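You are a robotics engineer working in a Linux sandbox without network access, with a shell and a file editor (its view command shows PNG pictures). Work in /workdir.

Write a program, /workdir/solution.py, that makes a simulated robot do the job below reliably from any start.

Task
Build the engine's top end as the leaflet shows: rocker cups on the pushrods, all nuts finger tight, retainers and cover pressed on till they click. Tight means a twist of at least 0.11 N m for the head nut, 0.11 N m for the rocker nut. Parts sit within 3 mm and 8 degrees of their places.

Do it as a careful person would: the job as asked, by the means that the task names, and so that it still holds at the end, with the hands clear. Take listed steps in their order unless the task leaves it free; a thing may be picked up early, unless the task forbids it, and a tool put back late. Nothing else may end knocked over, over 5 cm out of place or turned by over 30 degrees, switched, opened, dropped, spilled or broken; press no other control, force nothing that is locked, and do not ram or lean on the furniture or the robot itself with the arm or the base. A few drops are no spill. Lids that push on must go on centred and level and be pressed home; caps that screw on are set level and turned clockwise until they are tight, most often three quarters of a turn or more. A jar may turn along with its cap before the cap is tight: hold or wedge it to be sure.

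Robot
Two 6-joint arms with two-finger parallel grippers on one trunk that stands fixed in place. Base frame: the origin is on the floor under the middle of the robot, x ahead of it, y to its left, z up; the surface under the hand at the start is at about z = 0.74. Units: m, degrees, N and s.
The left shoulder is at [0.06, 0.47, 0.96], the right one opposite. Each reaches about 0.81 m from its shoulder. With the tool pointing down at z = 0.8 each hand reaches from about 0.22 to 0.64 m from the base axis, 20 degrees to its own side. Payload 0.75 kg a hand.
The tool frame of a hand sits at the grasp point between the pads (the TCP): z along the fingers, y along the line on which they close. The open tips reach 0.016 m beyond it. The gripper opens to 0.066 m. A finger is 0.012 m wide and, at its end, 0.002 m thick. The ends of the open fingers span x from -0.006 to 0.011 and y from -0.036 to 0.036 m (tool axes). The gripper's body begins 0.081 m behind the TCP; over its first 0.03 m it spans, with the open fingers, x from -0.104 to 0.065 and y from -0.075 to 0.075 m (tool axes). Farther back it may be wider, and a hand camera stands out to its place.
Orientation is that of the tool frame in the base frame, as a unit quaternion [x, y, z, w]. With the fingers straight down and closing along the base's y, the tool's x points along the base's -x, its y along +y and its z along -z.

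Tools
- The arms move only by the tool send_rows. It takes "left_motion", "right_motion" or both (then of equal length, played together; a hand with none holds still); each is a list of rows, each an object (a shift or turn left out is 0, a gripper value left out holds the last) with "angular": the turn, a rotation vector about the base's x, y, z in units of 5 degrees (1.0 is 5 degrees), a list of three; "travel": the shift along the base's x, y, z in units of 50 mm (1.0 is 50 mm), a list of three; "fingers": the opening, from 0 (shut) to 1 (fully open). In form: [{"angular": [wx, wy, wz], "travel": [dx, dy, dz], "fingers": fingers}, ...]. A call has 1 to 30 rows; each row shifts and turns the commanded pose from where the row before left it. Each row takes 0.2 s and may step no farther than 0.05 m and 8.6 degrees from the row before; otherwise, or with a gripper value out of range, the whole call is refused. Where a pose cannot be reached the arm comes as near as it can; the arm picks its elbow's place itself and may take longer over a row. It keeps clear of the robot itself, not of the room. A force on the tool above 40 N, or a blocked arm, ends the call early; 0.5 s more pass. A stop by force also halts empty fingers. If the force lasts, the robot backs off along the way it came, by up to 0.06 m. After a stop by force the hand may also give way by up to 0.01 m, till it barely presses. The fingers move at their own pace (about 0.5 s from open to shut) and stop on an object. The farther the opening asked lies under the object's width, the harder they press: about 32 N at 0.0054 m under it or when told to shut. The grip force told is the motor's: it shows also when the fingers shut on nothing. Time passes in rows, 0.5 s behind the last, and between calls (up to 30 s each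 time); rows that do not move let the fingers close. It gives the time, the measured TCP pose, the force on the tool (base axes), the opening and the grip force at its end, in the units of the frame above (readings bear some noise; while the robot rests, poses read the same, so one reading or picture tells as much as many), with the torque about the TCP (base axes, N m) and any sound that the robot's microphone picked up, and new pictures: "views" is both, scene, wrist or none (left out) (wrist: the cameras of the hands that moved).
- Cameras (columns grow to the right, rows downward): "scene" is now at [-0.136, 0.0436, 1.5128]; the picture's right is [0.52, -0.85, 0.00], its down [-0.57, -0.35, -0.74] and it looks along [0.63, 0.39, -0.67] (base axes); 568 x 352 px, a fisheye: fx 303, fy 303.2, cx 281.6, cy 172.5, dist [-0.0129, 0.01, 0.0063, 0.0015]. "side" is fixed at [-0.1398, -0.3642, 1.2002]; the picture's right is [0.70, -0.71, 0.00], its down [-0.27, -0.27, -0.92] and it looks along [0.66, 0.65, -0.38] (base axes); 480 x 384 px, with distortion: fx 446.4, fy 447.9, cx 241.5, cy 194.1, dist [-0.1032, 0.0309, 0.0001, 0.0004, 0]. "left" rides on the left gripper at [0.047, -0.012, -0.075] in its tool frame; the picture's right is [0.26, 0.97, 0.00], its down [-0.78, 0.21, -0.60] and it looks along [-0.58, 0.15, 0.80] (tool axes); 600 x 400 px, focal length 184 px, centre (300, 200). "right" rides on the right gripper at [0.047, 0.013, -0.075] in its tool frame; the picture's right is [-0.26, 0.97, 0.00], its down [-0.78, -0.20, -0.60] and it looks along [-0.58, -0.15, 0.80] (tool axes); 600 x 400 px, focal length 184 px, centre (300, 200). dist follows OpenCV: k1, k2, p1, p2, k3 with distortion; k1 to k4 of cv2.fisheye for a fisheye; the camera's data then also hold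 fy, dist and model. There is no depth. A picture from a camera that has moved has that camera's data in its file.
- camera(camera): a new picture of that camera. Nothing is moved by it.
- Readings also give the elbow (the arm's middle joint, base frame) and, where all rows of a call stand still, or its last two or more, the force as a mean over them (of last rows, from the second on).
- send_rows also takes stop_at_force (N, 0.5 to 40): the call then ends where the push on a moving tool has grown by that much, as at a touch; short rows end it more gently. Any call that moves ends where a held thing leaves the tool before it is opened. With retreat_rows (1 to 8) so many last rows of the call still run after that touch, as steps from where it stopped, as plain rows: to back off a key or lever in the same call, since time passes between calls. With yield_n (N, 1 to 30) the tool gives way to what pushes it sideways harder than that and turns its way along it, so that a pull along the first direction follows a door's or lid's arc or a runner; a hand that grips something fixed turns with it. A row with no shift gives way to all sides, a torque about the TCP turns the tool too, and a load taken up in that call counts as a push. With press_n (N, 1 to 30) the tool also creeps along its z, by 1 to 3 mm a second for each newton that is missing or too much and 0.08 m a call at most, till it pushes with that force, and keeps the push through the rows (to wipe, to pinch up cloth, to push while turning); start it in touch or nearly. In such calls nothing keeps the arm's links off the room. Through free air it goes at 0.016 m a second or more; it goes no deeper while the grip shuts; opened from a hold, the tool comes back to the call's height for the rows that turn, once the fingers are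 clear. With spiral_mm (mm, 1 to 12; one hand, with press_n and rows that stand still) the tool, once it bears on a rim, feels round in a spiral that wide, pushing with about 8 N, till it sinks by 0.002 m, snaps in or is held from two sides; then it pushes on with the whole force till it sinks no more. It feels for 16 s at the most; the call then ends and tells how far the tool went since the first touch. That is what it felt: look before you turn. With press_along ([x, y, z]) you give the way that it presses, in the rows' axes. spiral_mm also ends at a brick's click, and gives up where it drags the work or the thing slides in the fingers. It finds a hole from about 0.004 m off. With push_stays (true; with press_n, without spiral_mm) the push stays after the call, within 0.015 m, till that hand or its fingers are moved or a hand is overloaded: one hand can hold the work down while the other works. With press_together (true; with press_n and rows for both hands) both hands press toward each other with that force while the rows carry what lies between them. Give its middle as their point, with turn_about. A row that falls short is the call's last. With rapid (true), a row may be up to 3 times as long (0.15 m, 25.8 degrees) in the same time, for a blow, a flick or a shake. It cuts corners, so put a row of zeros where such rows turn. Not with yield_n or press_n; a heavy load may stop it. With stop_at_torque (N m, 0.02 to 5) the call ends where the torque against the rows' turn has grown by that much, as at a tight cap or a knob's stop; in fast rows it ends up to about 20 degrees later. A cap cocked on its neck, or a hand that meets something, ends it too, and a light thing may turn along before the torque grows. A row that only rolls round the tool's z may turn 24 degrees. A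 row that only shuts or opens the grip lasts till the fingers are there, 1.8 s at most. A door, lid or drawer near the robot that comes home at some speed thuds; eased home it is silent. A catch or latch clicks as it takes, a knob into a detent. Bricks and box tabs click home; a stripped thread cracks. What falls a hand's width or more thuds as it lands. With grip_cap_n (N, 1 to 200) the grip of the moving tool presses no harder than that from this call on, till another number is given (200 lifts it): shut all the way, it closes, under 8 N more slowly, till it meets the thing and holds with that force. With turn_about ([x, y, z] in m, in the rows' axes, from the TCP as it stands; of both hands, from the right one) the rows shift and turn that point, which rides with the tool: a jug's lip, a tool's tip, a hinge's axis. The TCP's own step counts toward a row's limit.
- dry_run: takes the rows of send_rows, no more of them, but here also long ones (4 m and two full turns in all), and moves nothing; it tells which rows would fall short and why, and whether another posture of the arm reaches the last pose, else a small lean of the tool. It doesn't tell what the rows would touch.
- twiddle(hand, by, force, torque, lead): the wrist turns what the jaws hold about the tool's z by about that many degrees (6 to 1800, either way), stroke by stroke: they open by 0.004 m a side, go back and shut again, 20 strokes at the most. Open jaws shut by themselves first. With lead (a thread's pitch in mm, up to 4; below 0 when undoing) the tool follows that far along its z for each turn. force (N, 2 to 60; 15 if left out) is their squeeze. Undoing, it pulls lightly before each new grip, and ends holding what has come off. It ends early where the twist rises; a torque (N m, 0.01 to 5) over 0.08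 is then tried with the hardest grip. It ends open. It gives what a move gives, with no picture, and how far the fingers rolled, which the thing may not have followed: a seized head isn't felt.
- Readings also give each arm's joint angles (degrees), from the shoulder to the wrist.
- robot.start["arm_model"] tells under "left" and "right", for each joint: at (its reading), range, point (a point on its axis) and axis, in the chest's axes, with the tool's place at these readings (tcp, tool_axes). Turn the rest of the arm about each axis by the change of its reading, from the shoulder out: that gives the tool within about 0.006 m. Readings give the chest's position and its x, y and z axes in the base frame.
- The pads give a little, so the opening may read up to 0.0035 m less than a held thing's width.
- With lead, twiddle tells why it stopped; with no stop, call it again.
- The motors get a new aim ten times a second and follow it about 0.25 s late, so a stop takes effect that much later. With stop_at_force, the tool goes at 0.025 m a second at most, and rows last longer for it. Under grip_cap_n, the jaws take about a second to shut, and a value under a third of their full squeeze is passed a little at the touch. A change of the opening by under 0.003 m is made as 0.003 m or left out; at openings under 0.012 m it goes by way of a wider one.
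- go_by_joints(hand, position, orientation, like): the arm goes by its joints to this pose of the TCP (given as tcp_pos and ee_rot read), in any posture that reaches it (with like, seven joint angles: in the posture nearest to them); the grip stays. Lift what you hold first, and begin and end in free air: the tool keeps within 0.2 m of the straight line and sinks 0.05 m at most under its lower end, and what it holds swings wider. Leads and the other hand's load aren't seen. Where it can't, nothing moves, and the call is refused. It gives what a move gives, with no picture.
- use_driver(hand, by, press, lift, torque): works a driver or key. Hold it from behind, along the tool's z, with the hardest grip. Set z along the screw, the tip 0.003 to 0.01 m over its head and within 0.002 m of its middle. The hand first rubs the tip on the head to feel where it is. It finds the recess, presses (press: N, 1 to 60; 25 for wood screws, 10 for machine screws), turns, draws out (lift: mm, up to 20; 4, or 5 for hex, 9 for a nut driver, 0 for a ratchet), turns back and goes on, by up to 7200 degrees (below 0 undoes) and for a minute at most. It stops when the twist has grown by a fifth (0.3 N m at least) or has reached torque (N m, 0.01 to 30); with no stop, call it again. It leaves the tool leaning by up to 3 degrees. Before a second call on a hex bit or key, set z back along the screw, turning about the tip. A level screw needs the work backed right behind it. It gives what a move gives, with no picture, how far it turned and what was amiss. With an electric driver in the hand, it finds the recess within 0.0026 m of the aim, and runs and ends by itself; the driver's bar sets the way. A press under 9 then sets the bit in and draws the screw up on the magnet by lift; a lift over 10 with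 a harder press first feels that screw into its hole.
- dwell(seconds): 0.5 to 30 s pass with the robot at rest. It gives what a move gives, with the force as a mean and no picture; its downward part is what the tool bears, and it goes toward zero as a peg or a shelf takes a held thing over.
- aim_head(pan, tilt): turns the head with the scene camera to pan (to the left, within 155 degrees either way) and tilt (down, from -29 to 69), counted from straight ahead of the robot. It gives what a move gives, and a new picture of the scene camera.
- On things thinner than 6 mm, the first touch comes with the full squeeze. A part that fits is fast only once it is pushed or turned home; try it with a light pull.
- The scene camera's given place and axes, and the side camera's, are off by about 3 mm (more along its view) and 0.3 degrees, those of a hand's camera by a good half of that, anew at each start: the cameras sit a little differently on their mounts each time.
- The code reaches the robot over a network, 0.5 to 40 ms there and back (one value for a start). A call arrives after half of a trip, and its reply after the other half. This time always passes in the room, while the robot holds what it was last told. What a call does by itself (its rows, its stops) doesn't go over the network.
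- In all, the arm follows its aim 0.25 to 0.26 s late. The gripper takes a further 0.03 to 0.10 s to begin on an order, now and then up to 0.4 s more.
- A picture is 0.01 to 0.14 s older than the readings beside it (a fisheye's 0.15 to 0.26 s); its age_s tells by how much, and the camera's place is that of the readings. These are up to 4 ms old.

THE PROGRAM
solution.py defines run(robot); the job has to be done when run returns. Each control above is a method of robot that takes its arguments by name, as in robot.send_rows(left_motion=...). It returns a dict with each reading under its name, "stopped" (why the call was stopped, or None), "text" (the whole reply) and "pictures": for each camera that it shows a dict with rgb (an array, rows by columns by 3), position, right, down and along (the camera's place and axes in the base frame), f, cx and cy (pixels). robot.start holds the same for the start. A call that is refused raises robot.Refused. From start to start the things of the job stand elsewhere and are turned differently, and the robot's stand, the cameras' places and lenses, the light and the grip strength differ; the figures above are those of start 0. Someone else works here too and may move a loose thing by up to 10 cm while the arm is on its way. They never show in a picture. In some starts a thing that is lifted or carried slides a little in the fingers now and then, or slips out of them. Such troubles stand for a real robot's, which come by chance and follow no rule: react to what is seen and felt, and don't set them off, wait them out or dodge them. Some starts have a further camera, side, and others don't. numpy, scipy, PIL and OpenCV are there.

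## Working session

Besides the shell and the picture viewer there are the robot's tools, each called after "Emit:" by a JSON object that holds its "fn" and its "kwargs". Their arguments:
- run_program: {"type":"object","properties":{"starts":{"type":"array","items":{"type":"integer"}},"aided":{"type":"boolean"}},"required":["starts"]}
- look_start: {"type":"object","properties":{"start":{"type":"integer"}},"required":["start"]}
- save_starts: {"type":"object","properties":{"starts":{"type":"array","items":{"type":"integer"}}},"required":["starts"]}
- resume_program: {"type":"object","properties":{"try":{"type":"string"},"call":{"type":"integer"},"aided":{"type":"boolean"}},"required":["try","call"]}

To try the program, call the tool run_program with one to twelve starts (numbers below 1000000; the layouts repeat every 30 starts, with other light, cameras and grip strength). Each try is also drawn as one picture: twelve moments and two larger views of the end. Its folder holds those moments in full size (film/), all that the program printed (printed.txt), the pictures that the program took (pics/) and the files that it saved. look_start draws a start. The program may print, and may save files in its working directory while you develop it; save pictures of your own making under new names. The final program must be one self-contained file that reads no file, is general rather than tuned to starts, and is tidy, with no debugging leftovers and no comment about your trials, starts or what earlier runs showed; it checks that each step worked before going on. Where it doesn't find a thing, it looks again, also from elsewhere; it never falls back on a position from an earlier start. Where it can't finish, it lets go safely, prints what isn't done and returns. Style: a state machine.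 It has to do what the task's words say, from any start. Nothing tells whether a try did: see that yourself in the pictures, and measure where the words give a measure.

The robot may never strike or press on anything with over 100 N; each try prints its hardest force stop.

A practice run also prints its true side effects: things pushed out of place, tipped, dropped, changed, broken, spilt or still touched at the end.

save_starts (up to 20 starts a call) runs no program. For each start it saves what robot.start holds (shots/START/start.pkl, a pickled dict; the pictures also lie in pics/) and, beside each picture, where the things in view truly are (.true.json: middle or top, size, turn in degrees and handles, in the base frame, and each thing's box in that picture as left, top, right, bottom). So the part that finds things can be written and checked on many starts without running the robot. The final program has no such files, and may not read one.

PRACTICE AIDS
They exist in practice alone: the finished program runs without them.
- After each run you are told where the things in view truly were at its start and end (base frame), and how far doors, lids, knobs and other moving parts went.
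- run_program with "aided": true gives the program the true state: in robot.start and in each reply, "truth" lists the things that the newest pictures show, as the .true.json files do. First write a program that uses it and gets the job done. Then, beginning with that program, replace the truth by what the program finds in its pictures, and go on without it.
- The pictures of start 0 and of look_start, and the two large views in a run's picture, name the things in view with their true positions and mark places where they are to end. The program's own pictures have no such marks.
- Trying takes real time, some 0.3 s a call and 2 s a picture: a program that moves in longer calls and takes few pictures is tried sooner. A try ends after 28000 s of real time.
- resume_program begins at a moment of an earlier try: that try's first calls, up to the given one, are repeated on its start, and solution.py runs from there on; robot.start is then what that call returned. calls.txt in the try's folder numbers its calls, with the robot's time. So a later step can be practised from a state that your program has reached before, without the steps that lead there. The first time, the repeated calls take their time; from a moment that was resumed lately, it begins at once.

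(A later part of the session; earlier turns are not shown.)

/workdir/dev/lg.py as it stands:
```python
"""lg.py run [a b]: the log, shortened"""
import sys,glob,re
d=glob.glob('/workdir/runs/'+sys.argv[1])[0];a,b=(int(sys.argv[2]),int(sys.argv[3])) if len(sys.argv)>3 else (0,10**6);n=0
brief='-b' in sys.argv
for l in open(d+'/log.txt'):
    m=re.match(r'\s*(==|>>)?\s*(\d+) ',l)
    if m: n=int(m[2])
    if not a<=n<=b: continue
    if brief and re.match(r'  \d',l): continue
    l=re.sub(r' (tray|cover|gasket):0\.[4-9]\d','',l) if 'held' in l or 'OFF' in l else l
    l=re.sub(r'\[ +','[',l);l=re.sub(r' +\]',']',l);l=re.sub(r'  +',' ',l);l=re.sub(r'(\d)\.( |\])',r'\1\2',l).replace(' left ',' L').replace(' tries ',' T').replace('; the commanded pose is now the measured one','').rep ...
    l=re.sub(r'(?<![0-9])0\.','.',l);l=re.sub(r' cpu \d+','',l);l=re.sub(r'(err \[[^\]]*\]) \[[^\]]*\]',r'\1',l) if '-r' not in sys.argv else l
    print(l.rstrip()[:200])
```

View /workdir/tmp/m1.png

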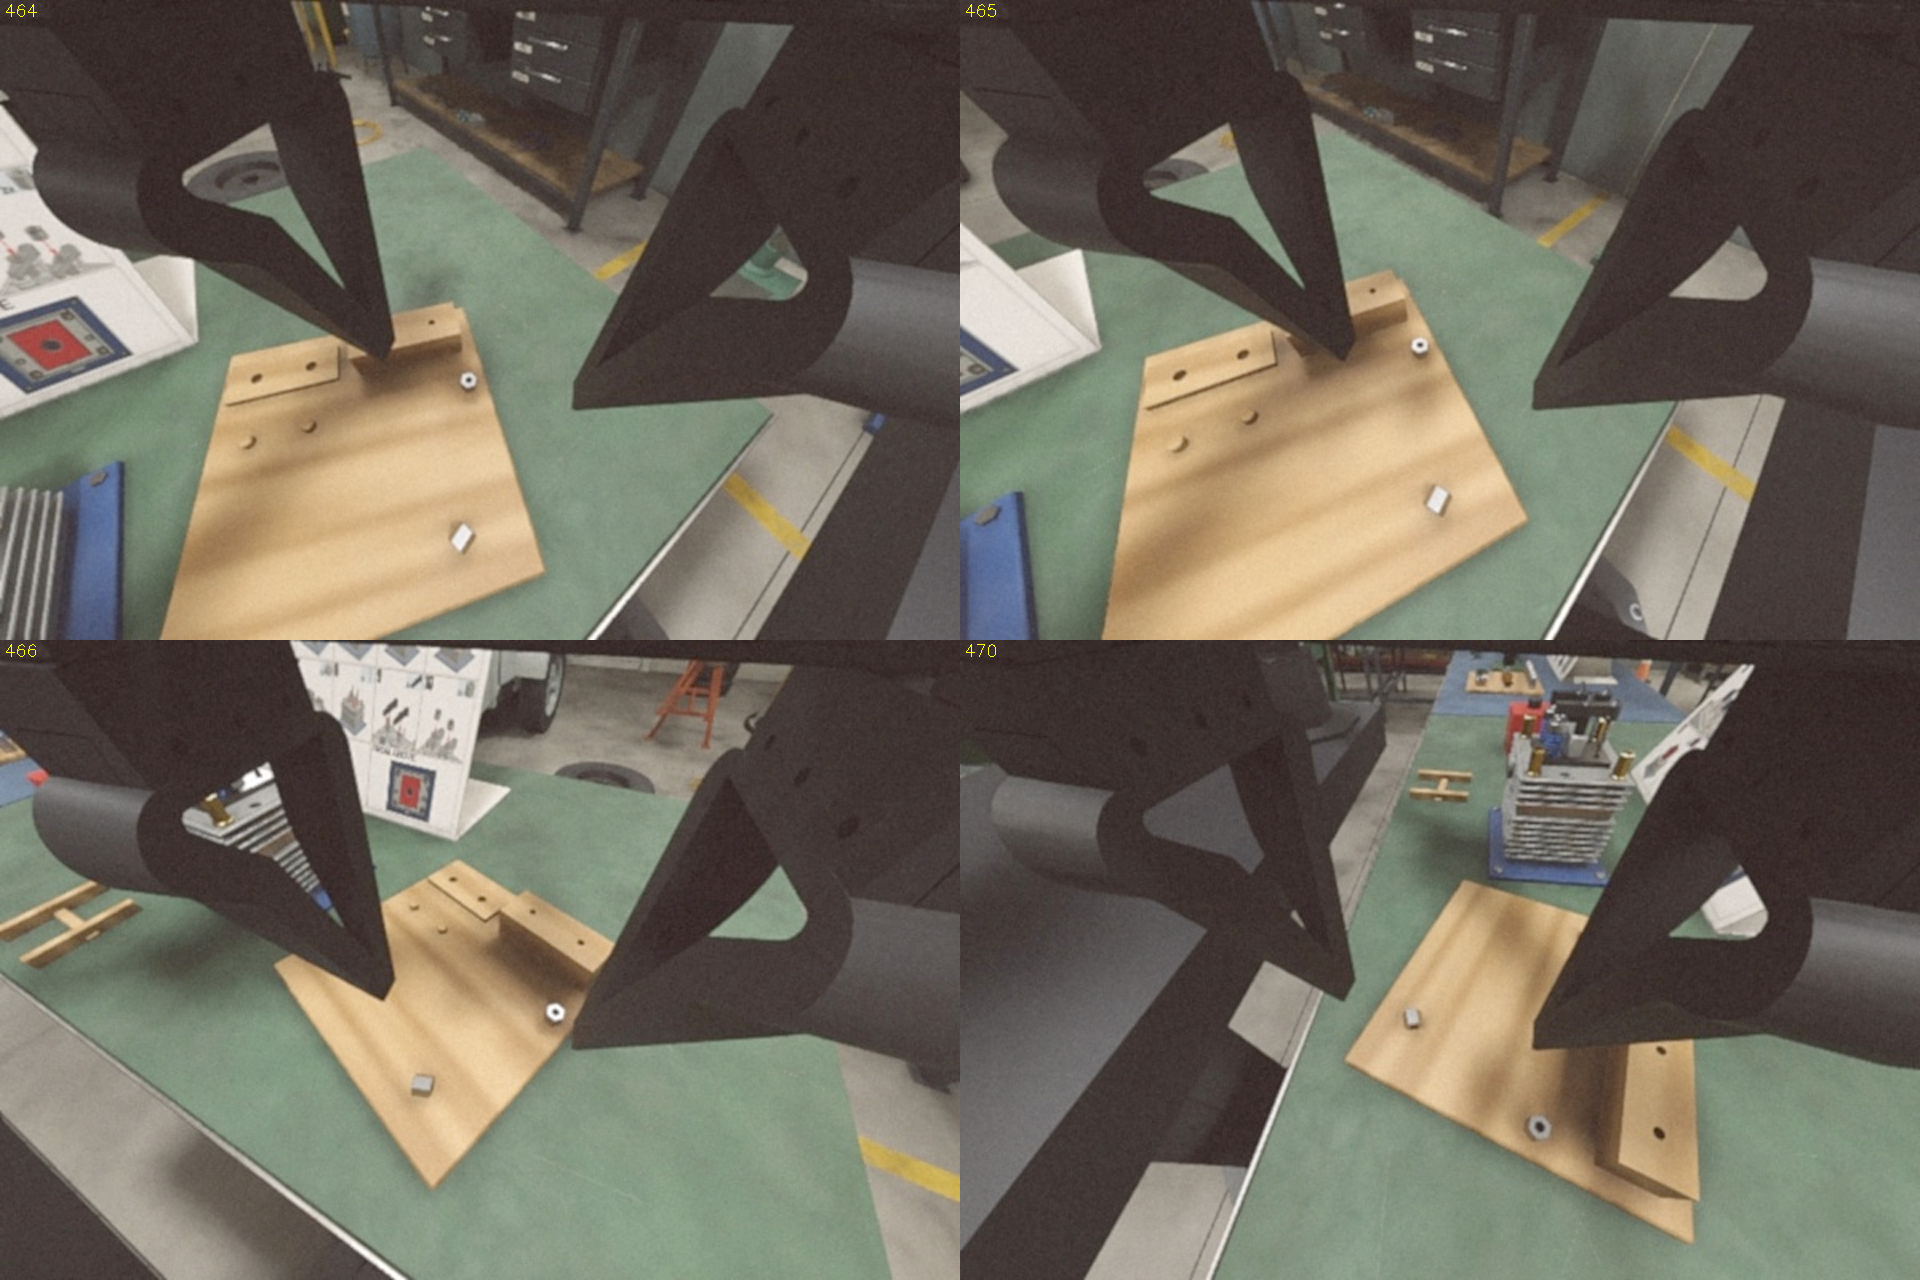

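View /workdir/tmp/m.png

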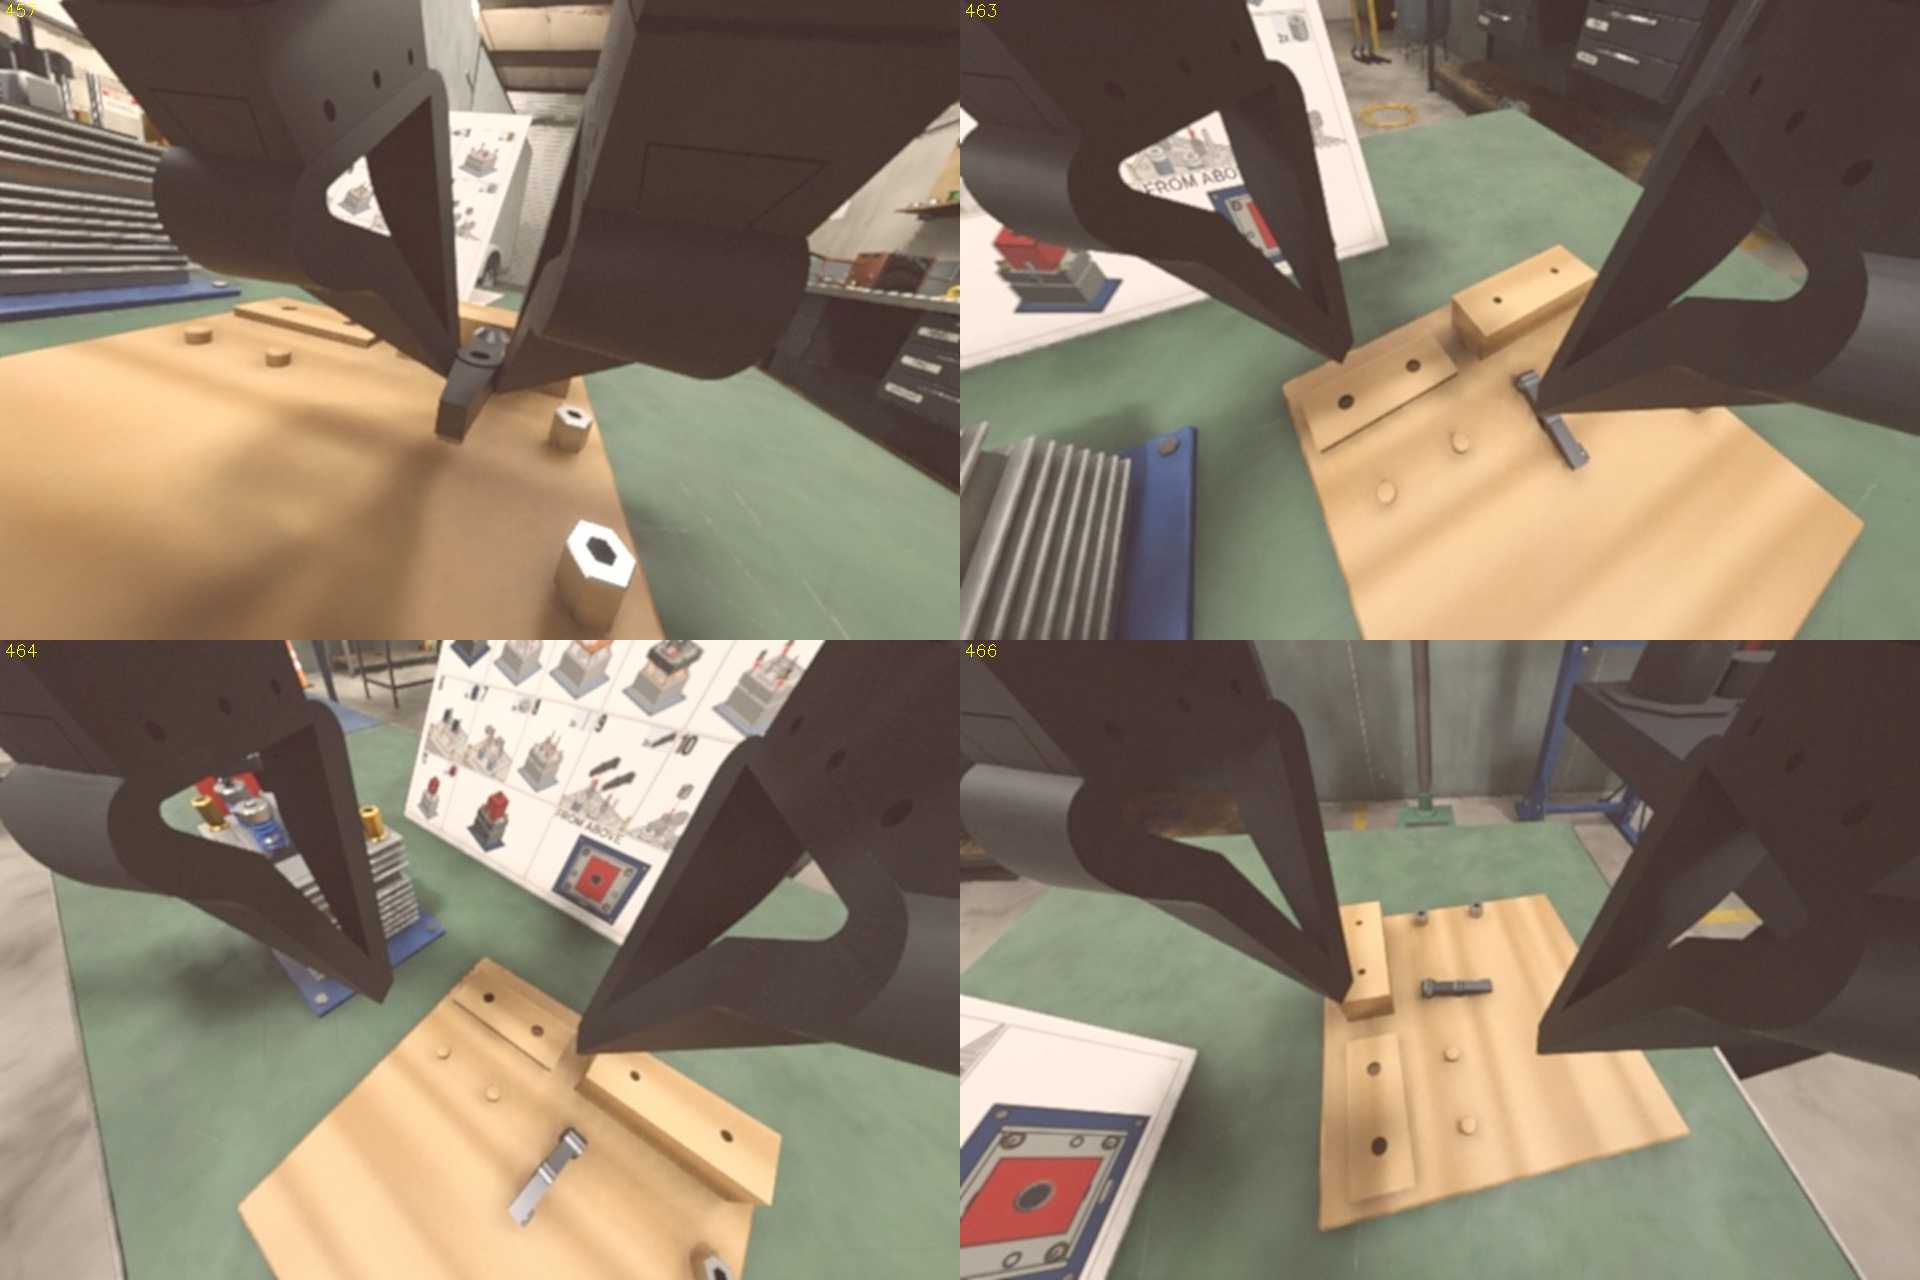

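```bash
cd /workdir; grep -n '^!!' runs/037_start62/log.txt | head -5; A=$(grep -E '^== [0-9]+ approach pushrod' runs/037_start62/log.txt | sed -n 2p | awk '{print $2}'); python3 dev/lg.py 037_start62 $A $((A+62)) | sed -E 's/block:[.0-9]+ //; s/ t[0-9]+//; s/gap ([^/]+)[^ ]+ /\1 /; s/line err //' | cut -c1-150; python3 dev/lg.py 037_start63 446 451 | cut -c1-150
```

```text
517:!! insert: the retainer has swung round in the fingers
624:!! insert: the pushrod does not go home
662:!! insert: the pushrod does not go home
666:!! carry: the hand does not fit where the pushrod goes
670:!! carry: the hand does not fit where the pushrod goes
 420 [-.1 .3 -.5] F[-1 0 -2] 14.7 head:.63 pushrod:.46 OFF [.5 -.4 -.3] [.8 -.3 30.3]
== 420 check pushrod L7 T0
== 420 next pushrod L6 T0
== 420 approach pushrod L6 T0
 421 travel err [.8 2.2 0] F[-4 5 0] 19.8 tray:.63 pushrod:.53
 grip yaw -48 tilt 16 rake 0 [51 50 41 -1 72 1] [451.8 -12.7 751] [-.1 -.3 -108.5]
== 421 grasp pushrod L6 T0
 422 [-.1 .4 -1.4] F[1 -1 1] 19.8 tray:.73 pushrod:.64
 423 [-.2 .7 -.8] F[1 -1 2] 19.8 tray:.73 pushrod:.75
 424 fingers F[1 -2 7] gap 4.7/29N
== 424 lift pushrod L6 T0
 425 [-.2 .1 -.5] F[-1 1 -2] 4.7 pushrod:.71 held [29.2 -.3 96] 16
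== 425 carry pushrod L6 T0
 426 travel err [-.5 -1.5 .7] F[0 0 1] 4.7 head:.61 pushrod:.65 held [28.9 -.2 96] 16 OFF [1.9 -.4 96] [0 -.2 30]
== 426 insert pushrod L6 T0
 427 [-0 -.9 -.7] F[0 0 1] 4.7 head:.60 pushrod:.60 held [29.3 -.4 91.5] 17 OFF [1.2 -.3 81.4] [-.3 -.2 29.9]
 428 [1.5 -.5 2.1] F[0 0 9] 4.7 head:.58 pushrod:.54 held [29.3 -.3 91.4] 17 OFF [.9 1.8 79.3] [.1 -.4 29.9]
 429 [2.1 -.4 2.1] F[1 0 12] 4.7 head:.59 pushrod:.55 held [29.3 -.2 91.4] 17 OFF [.7 2.6 79.2] [.3 -.3 29.9]
 430 [-1 1 -.5] F[5 -2 -1] 4.7 head:.59 pushrod:.52 held [29.3 -.2 91.4] 17 OFF [-1 -1.3 76.7] [-.2 0 29.9]
 431 [-.8 1 -.2] F[-4 2 0] 4.7 head:.60 pushrod:.56 held [29.3 -.2 91.4] 17 OFF [-1 -1.1 77] [-.2 .1 29.9]
 432 [1.2 -.1 .2] F[-5 2 -1] 4.7 head:.60 pushrod:.57 held [29.3 -.1 91.4] 17 OFF [0 1.1 77.4] [-0 .1 29.9]
 433 [-.2 .4 .5] F[2 -1 0] 4.7 head:.60 pushrod:.55 held [29.3 -.1 91.4] 17 OFF [-.5 -.4 74.4] [-.1 .1 29.8]
 434 [-.1 .1 -1] F[0 -1 1] 4.7 head:.58 pushrod:.65 held [29.3 -0 91.4] 17 OFF [-.2 -.1 70] [0 0 29.7]
 435 [1.2 -.2 1.1] F[-3 1 -1] 4.7 head:.57 pushrod:.67 held [29.3 -0 91.4] 17 OFF [0 .9 67.5] [-.2 .1 29.7]
 436 [-0 0 -.7] F[3 -1 0] 4.7 head:.58 pushrod:.70 held [29.3 -0 91.4] 17 OFF [0 -.3 63.3] [-.2 -0 29.6]
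 437 [.1 1 -.9] F[1 0 1] 4.7 head:.56 pushrod:.65 held [29.3 -0 91.5] 17 OFF [-.2 -.2 50.4] [-.4 -.5 30.4]
 438 [-.8 -.3 -0] F[0 0 1] 4.7 tray:.38 head:.54 pushrod:.69 held [29.3 0 91.5] 17 OFF [.2 -.8 42.5] [0 0 29.4]
 439 [.3 -0 1] F[-3 2 0] 4.7 head:.54 pushrod:.71 held [29.3 0 91.5] 17 OFF [.2 -.2 39.4] [-.4 -0 30.3]
 440 [-.2 .3 -.6] F[0 -1 1] 4.7 tray:.39 head:.54 pushrod:.63 held [29.3 0 91.5] 17 OFF [-0 -.3 34.8] [-.2 -.2 30.1]
 441 [0 .5 -.3] F[0 -1 1] 4.7 head:.51 pushrod:.63 held [29.3 0 91.6] 17 OFF [.1 -.1 22.5] [-.2 -.5 30.1]
 442 [-.2 -.3 -.8] F[1 0 1] 4.7 tray:.39 head:.47 held [29.3 0 91.6] 17 OFF [.6 -.2 9.7] [-.1 -.2 30.2]
 443 [.8 -.4 6.1] F[-5 0 16] 4.7 tray:.35 head:.47 held [29.3 0 91.6] 17 OFF [.9 1.5 5] [.4 -.5 29.9]
 444 [.7 -.6 6.2] F[-10 3 7] 4.7 tray:.39 head:.47 held [29.3 0 91.6] 17 OFF [1 1.1 5.1] [.2 -.4 29.8]
 >> 445 the Ltool went since the first touch: [.0008, .001, -.0015]
 447 look F[-3 1 3] 4.7 tray:.37 head:.48 held [29.3 0 91.6] 17 OFF [-.2 3.2 3.8] [.8 -.6 29]
!! insert: the pushrod does not go home
== 447 recover pushrod L6 T1
 449 [-.3 .4 -.4] F[1 0 -2] 4.7 head:.60 pushrod:.58 held [29.3 .1 91.5] 17 OFF [-.9 2.2 84.8] [.6 -.1 29]
== 449 carry pushrod L6 T1
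 450 travel err [-.6 .5 -.1] F[0 0 -2] 4.7 head:.60 pushrod:.65 held [29.4 .1 92] 17 OFF [-.5 -.7 94.7] [-0 0 30.1]
== 450 insert pushrod L6 T1
 SLIP [-3.4 .5 -7.6] [.2 0 -.1] [-3.4 .2 -7.6]
 451 [-.1 .1 -.7] F[3 -2 0] 4.7 tray:.37 head:.59 pushrod:.68 held [34.4 -1.4 82.2] 23 OFF [-.3 .1 89.8] [-.1 -.2 29.7]
 452 [1.9 .2 2.3] F[0 -1 9] 4.7 tray:.33 head:.59 pushrod:.47 held [34.4 -1.2 82.2] 23 OFF [.7 2.4 84.5] [.2 -.8 30.1]
 453 [1.9 .2 2.4] F[4 -3 7] 4.7 tray:.34 head:.59 pushrod:.53 held [34.4 -1.1 82.2] 23 OFF [.5 2.6 84.5] [.3 -.7 30.1]
 454 [1.7 .3 2.4] F[3 -2 8] 4.7 tray:.30 head:.56 pushrod:.54 held [34.4 -1.1 82.3] 23 OFF [.3 2.5 84.5] [.4 -.7 30.1]
 455 [1.2 .1 2.4] F[4 -2 8] 4.7 tray:.36 head:.57 pushrod:.55 held [34.4 -1 82.3] 23 OFF [.3 2.2 84.5] [.6 -.5 30.1]
 456 [1.1 0 7.2] F[0 -1 12] 4.7 tray:.33 head:.57 pushrod:.57 held [34.4 -1 82.4] 23 OFF [.1 2.2 84.3] [.7 -.3 30]
 457 [1.3 -.2 7.2] F[0 0 14] 4.7 tray:.31 head:.58 pushrod:.58 held [34.4 -1 82.4] 23 OFF [.1 2.5 84.3] [.9 -.2 29.9]
 458 [1.7 -.8 7] F[-2 0 12] 4.7 tray:.31 head:.57 pushrod:.53 held [34.4 -.9 82.4] 23 OFF [.5 3 84.1] [1 -.1 29.8]
 459 [2.6 -1.4 7] F[-1 0 15] 4.7 tray:.34 head:.58 pushrod:.44 held [34.4 -.9 82.4] 23 OFF [.9 4.4 84.1] [1.4 -0 29.2]
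 460 [3 -.5 7.1] F[-1 0 19] 4.7 tray:.28 head:.58 pushrod:.47 held [34.4 -.9 82.5] 24 OFF [.5 4.7 84.1] [1.2 -.4 29.7]
 461 [-.4 1 -1.7] F[0 1 -2] 4.7 tray:.34 head:.58 pushrod:.46 held [34.4 -.8 82.5] 24 OFF [-1 -.6 93.4] [-.2 .1 30.1]
 462 [-.6 1.2 .9] F[2 -2 2] 4.7 head:.59 pushrod:.62 held [38.4 -.7 81.2] 27 OFF [-1 -1.2 83.6] [-.6 0 30.1]
 463 [1.8 .4 1.2] F[0 0 12] 4.7 head:.58 pushrod:.55 held [38.3 -.5 81.1] 27 OFF [-.8 2.2 83.5] [.3 .2 30]
 464 [.1 0 1.4] F[4 -1 0] 4.7 head:.58 pushrod:.60 held [38.2 -.4 80.8] 27 OFF [-.6 .2 83.9] [.1 .4 29.8]
 465 [-2 -0 -9.3] F[1 -1 2] 4.7 tray:.35 head:.56 pushrod:.62 held [38.2 -.4 80.8] 27 OFF [-.8 -3.4 68] [-1 .9 29.8]
 466 [.2 .2 -2.3] F[-1 0 -2] 4.7 head:.55 pushrod:.65 held [38.2 -.4 80.8] 27 OFF [-.3 -.4 74.9] [-.5 .2 30.4]
 467 [.6 .1 -1.8] F[2 -2 -2] 4.7 head:.56 pushrod:.64 held [38.2 -.4 80.9] 27 OFF [-.2 -.1 75.4] [-.5 .2 30.4]
 468 [-1 .8 -1.5] F[3 -1 0] 4.7 tray:.28 head:.57 pushrod:.67 held [38.1 -.3 80.9] 27 OFF [-.2 -1.7 70.5] [-.7 -.3 30.5]
 469 [-.9 -.3 -6.6] F[1 -1 2] 4.7 tray:.30 head:.55 pushrod:.56 held [38.1 -.3 80.9] 27 OFF [-.7 -1.8 60.4] [-.6 .9 29.5]
 470 [-1 1.1 -6.3] F[2 -2 2] 4.7 tray:.35 head:.49 pushrod:.61 held [38.1 -.3 80.9] 27 OFF [-1.5 -1.8 42.1] [-.5 .5 30.4]
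 471 [-1.2 1.2 -2.2] F[4 -2 -1] 4.7 tray:.33 head:.50 pushrod:.68 held [38.1 -.3 80.9] 27 OFF [-1.1 -1.5 40.3] [-.2 0 30.5]
 472 [-1.2 -1 -.7] F[-2 1 -2] 4.7 tray:.34 head:.50 pushrod:.65 held [38.1 -.3 80.9] 27 OFF [1 -1.2 41.8] [-.1 0 29.9]
 473 [-.8 -.8 -.2] F[-3 0 -1] 4.7 tray:.33 head:.51 pushrod:.68 held [38.1 -.3 81] 27 OFF [1.1 -.7 42.2] [-0 -.2 30.3]
 474 [-.2 -.3 -.2] F[-2 0 -1] 4.7 head:.53 pushrod:.63 held [38.1 -.3 81] 27 OFF [.7 -.2 42.3] [-.1 -.3 30.6]
 475 [-0 .8 -.2] F[2 -1 -1] 4.7 tray:.32 head:.51 pushrod:.60 held [38.1 -.3 81] 27 OFF [-.7 -.1 42.3] [-.1 -0 30.2]
 476 [-.3 1 -4.7] F[3 -1 2] 4.7 tray:.35 head:.52 pushrod:.64 held [38.1 -.3 81] 27 OFF [-1.1 -1.2 33.6] [-.6 .3 30.1]
 477 [0 .7 -3.1] F[4 0 4] 4.7 tray:.35 head:.48 held [38.1 -.3 81] 27 OFF [-.7 -0 18.5] [-0 0 30.1]
 478 [2 .7 3.3] F[0 2 14] 4.7 tray:.37 head:.44 held [38.1 -.3 81] 27 OFF [-.9 2.7 9.8] [.6 0 29.9]
 479 [3.6 .3 9.9] F[-7 3 22] 4.7 tray:.38 head:.45 held [38.1 -.3 81] 27 OFF [.6 5.4 8.8] [1.1 -1 30.1]
 >> 480 the Ltool went since the first touch: [.0006, .0013, -.0019]
 482 look F[1 -1 0] 4.7 head:.45 held [38.1 -.3 81] 27 OFF [1 3.6 6.9] [-.7 -1.6 31.6]
!! insert: the pushrod does not go home
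== 482 recover pushrod L6 T2
 446 t1072 fingers F[-3 1 0] gap 24.5/0N
 447 t1074 line err [-.2 .7 -.5] F[-1 -1 -2] gap 24.5/0N block:.68 head:.66 rocker:.51 OFF [-.3 -.7 1.1] [3.2 3.6 .4]
== 447 check rocker L5 T0
== 447 next rocker L4 T0
== 447 approach rocker L4 T0
 448 t1081 travel err [.1 1 -1.4] F[1 -2 0] gap 24.5/0N tray:.75 rocker:.69
 grip yaw 90 tilt 36 rake 0 [60 60 47 -37 62 81] [476.6 -10.1 751.9] [-.2 -.3 -82.8]
== 448 grasp rocker L4 T0
 449 t1083 line err [-.7 1.2 -1] F[-3 5 1] gap 24.5/0N tray:.68 rocker:.61
!! grasp: a pose is out of reach
== 449 recover rocker L4 T1
 451 t1084 fingers F[-2 4 0] gap 24.5/0N
```

```bash
cd /workdir; wc -l src/*; ls dev; ls runs | tail -15
```

```text
    98 src/a_math.py
   136 src/b_shape.py
   209 src/c_parts.py
   209 src/d_vision.py
   200 src/e_arm.py
   238 src/f_world.py
    77 src/g_find.py
   178 src/h_hand.py
   113 src/i_survey.py
    64 src/j_plan.py
   486 src/k_work.py
  2008 total
__pycache__
ba1.py
ba2.py
ba3.py
build.py
draw.py
ed.py
ex.py
g.py
h.py
kin.py
lg.py
lint.py
mont.py
ov.py
par.py
plot.py
rec.py
st.py
stub.sh
t1.py
t10.py
t11.py
t12.py
t13.py
t14.py
t15.py
t16.py
t2.py
t3.py
t4.py
t5.py
t6.py
t7.py
t8.py
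t9.py
tr.py
tw.py
v.py
x1.py
x10.py
x11.py
x12.py
x13.py
x14.py
x15.py
x16.py
x2.py
x3.py
x4.py
x5.py
x6.py
x7.py
x8.py
x9.py
035_start55
036_start1
036_start2
036_start33
036_start34
036_start6
036_start9
037_start60
037_start61
037_start62
037_start63
037_start64
037_start65
037_start66
037_start67
```

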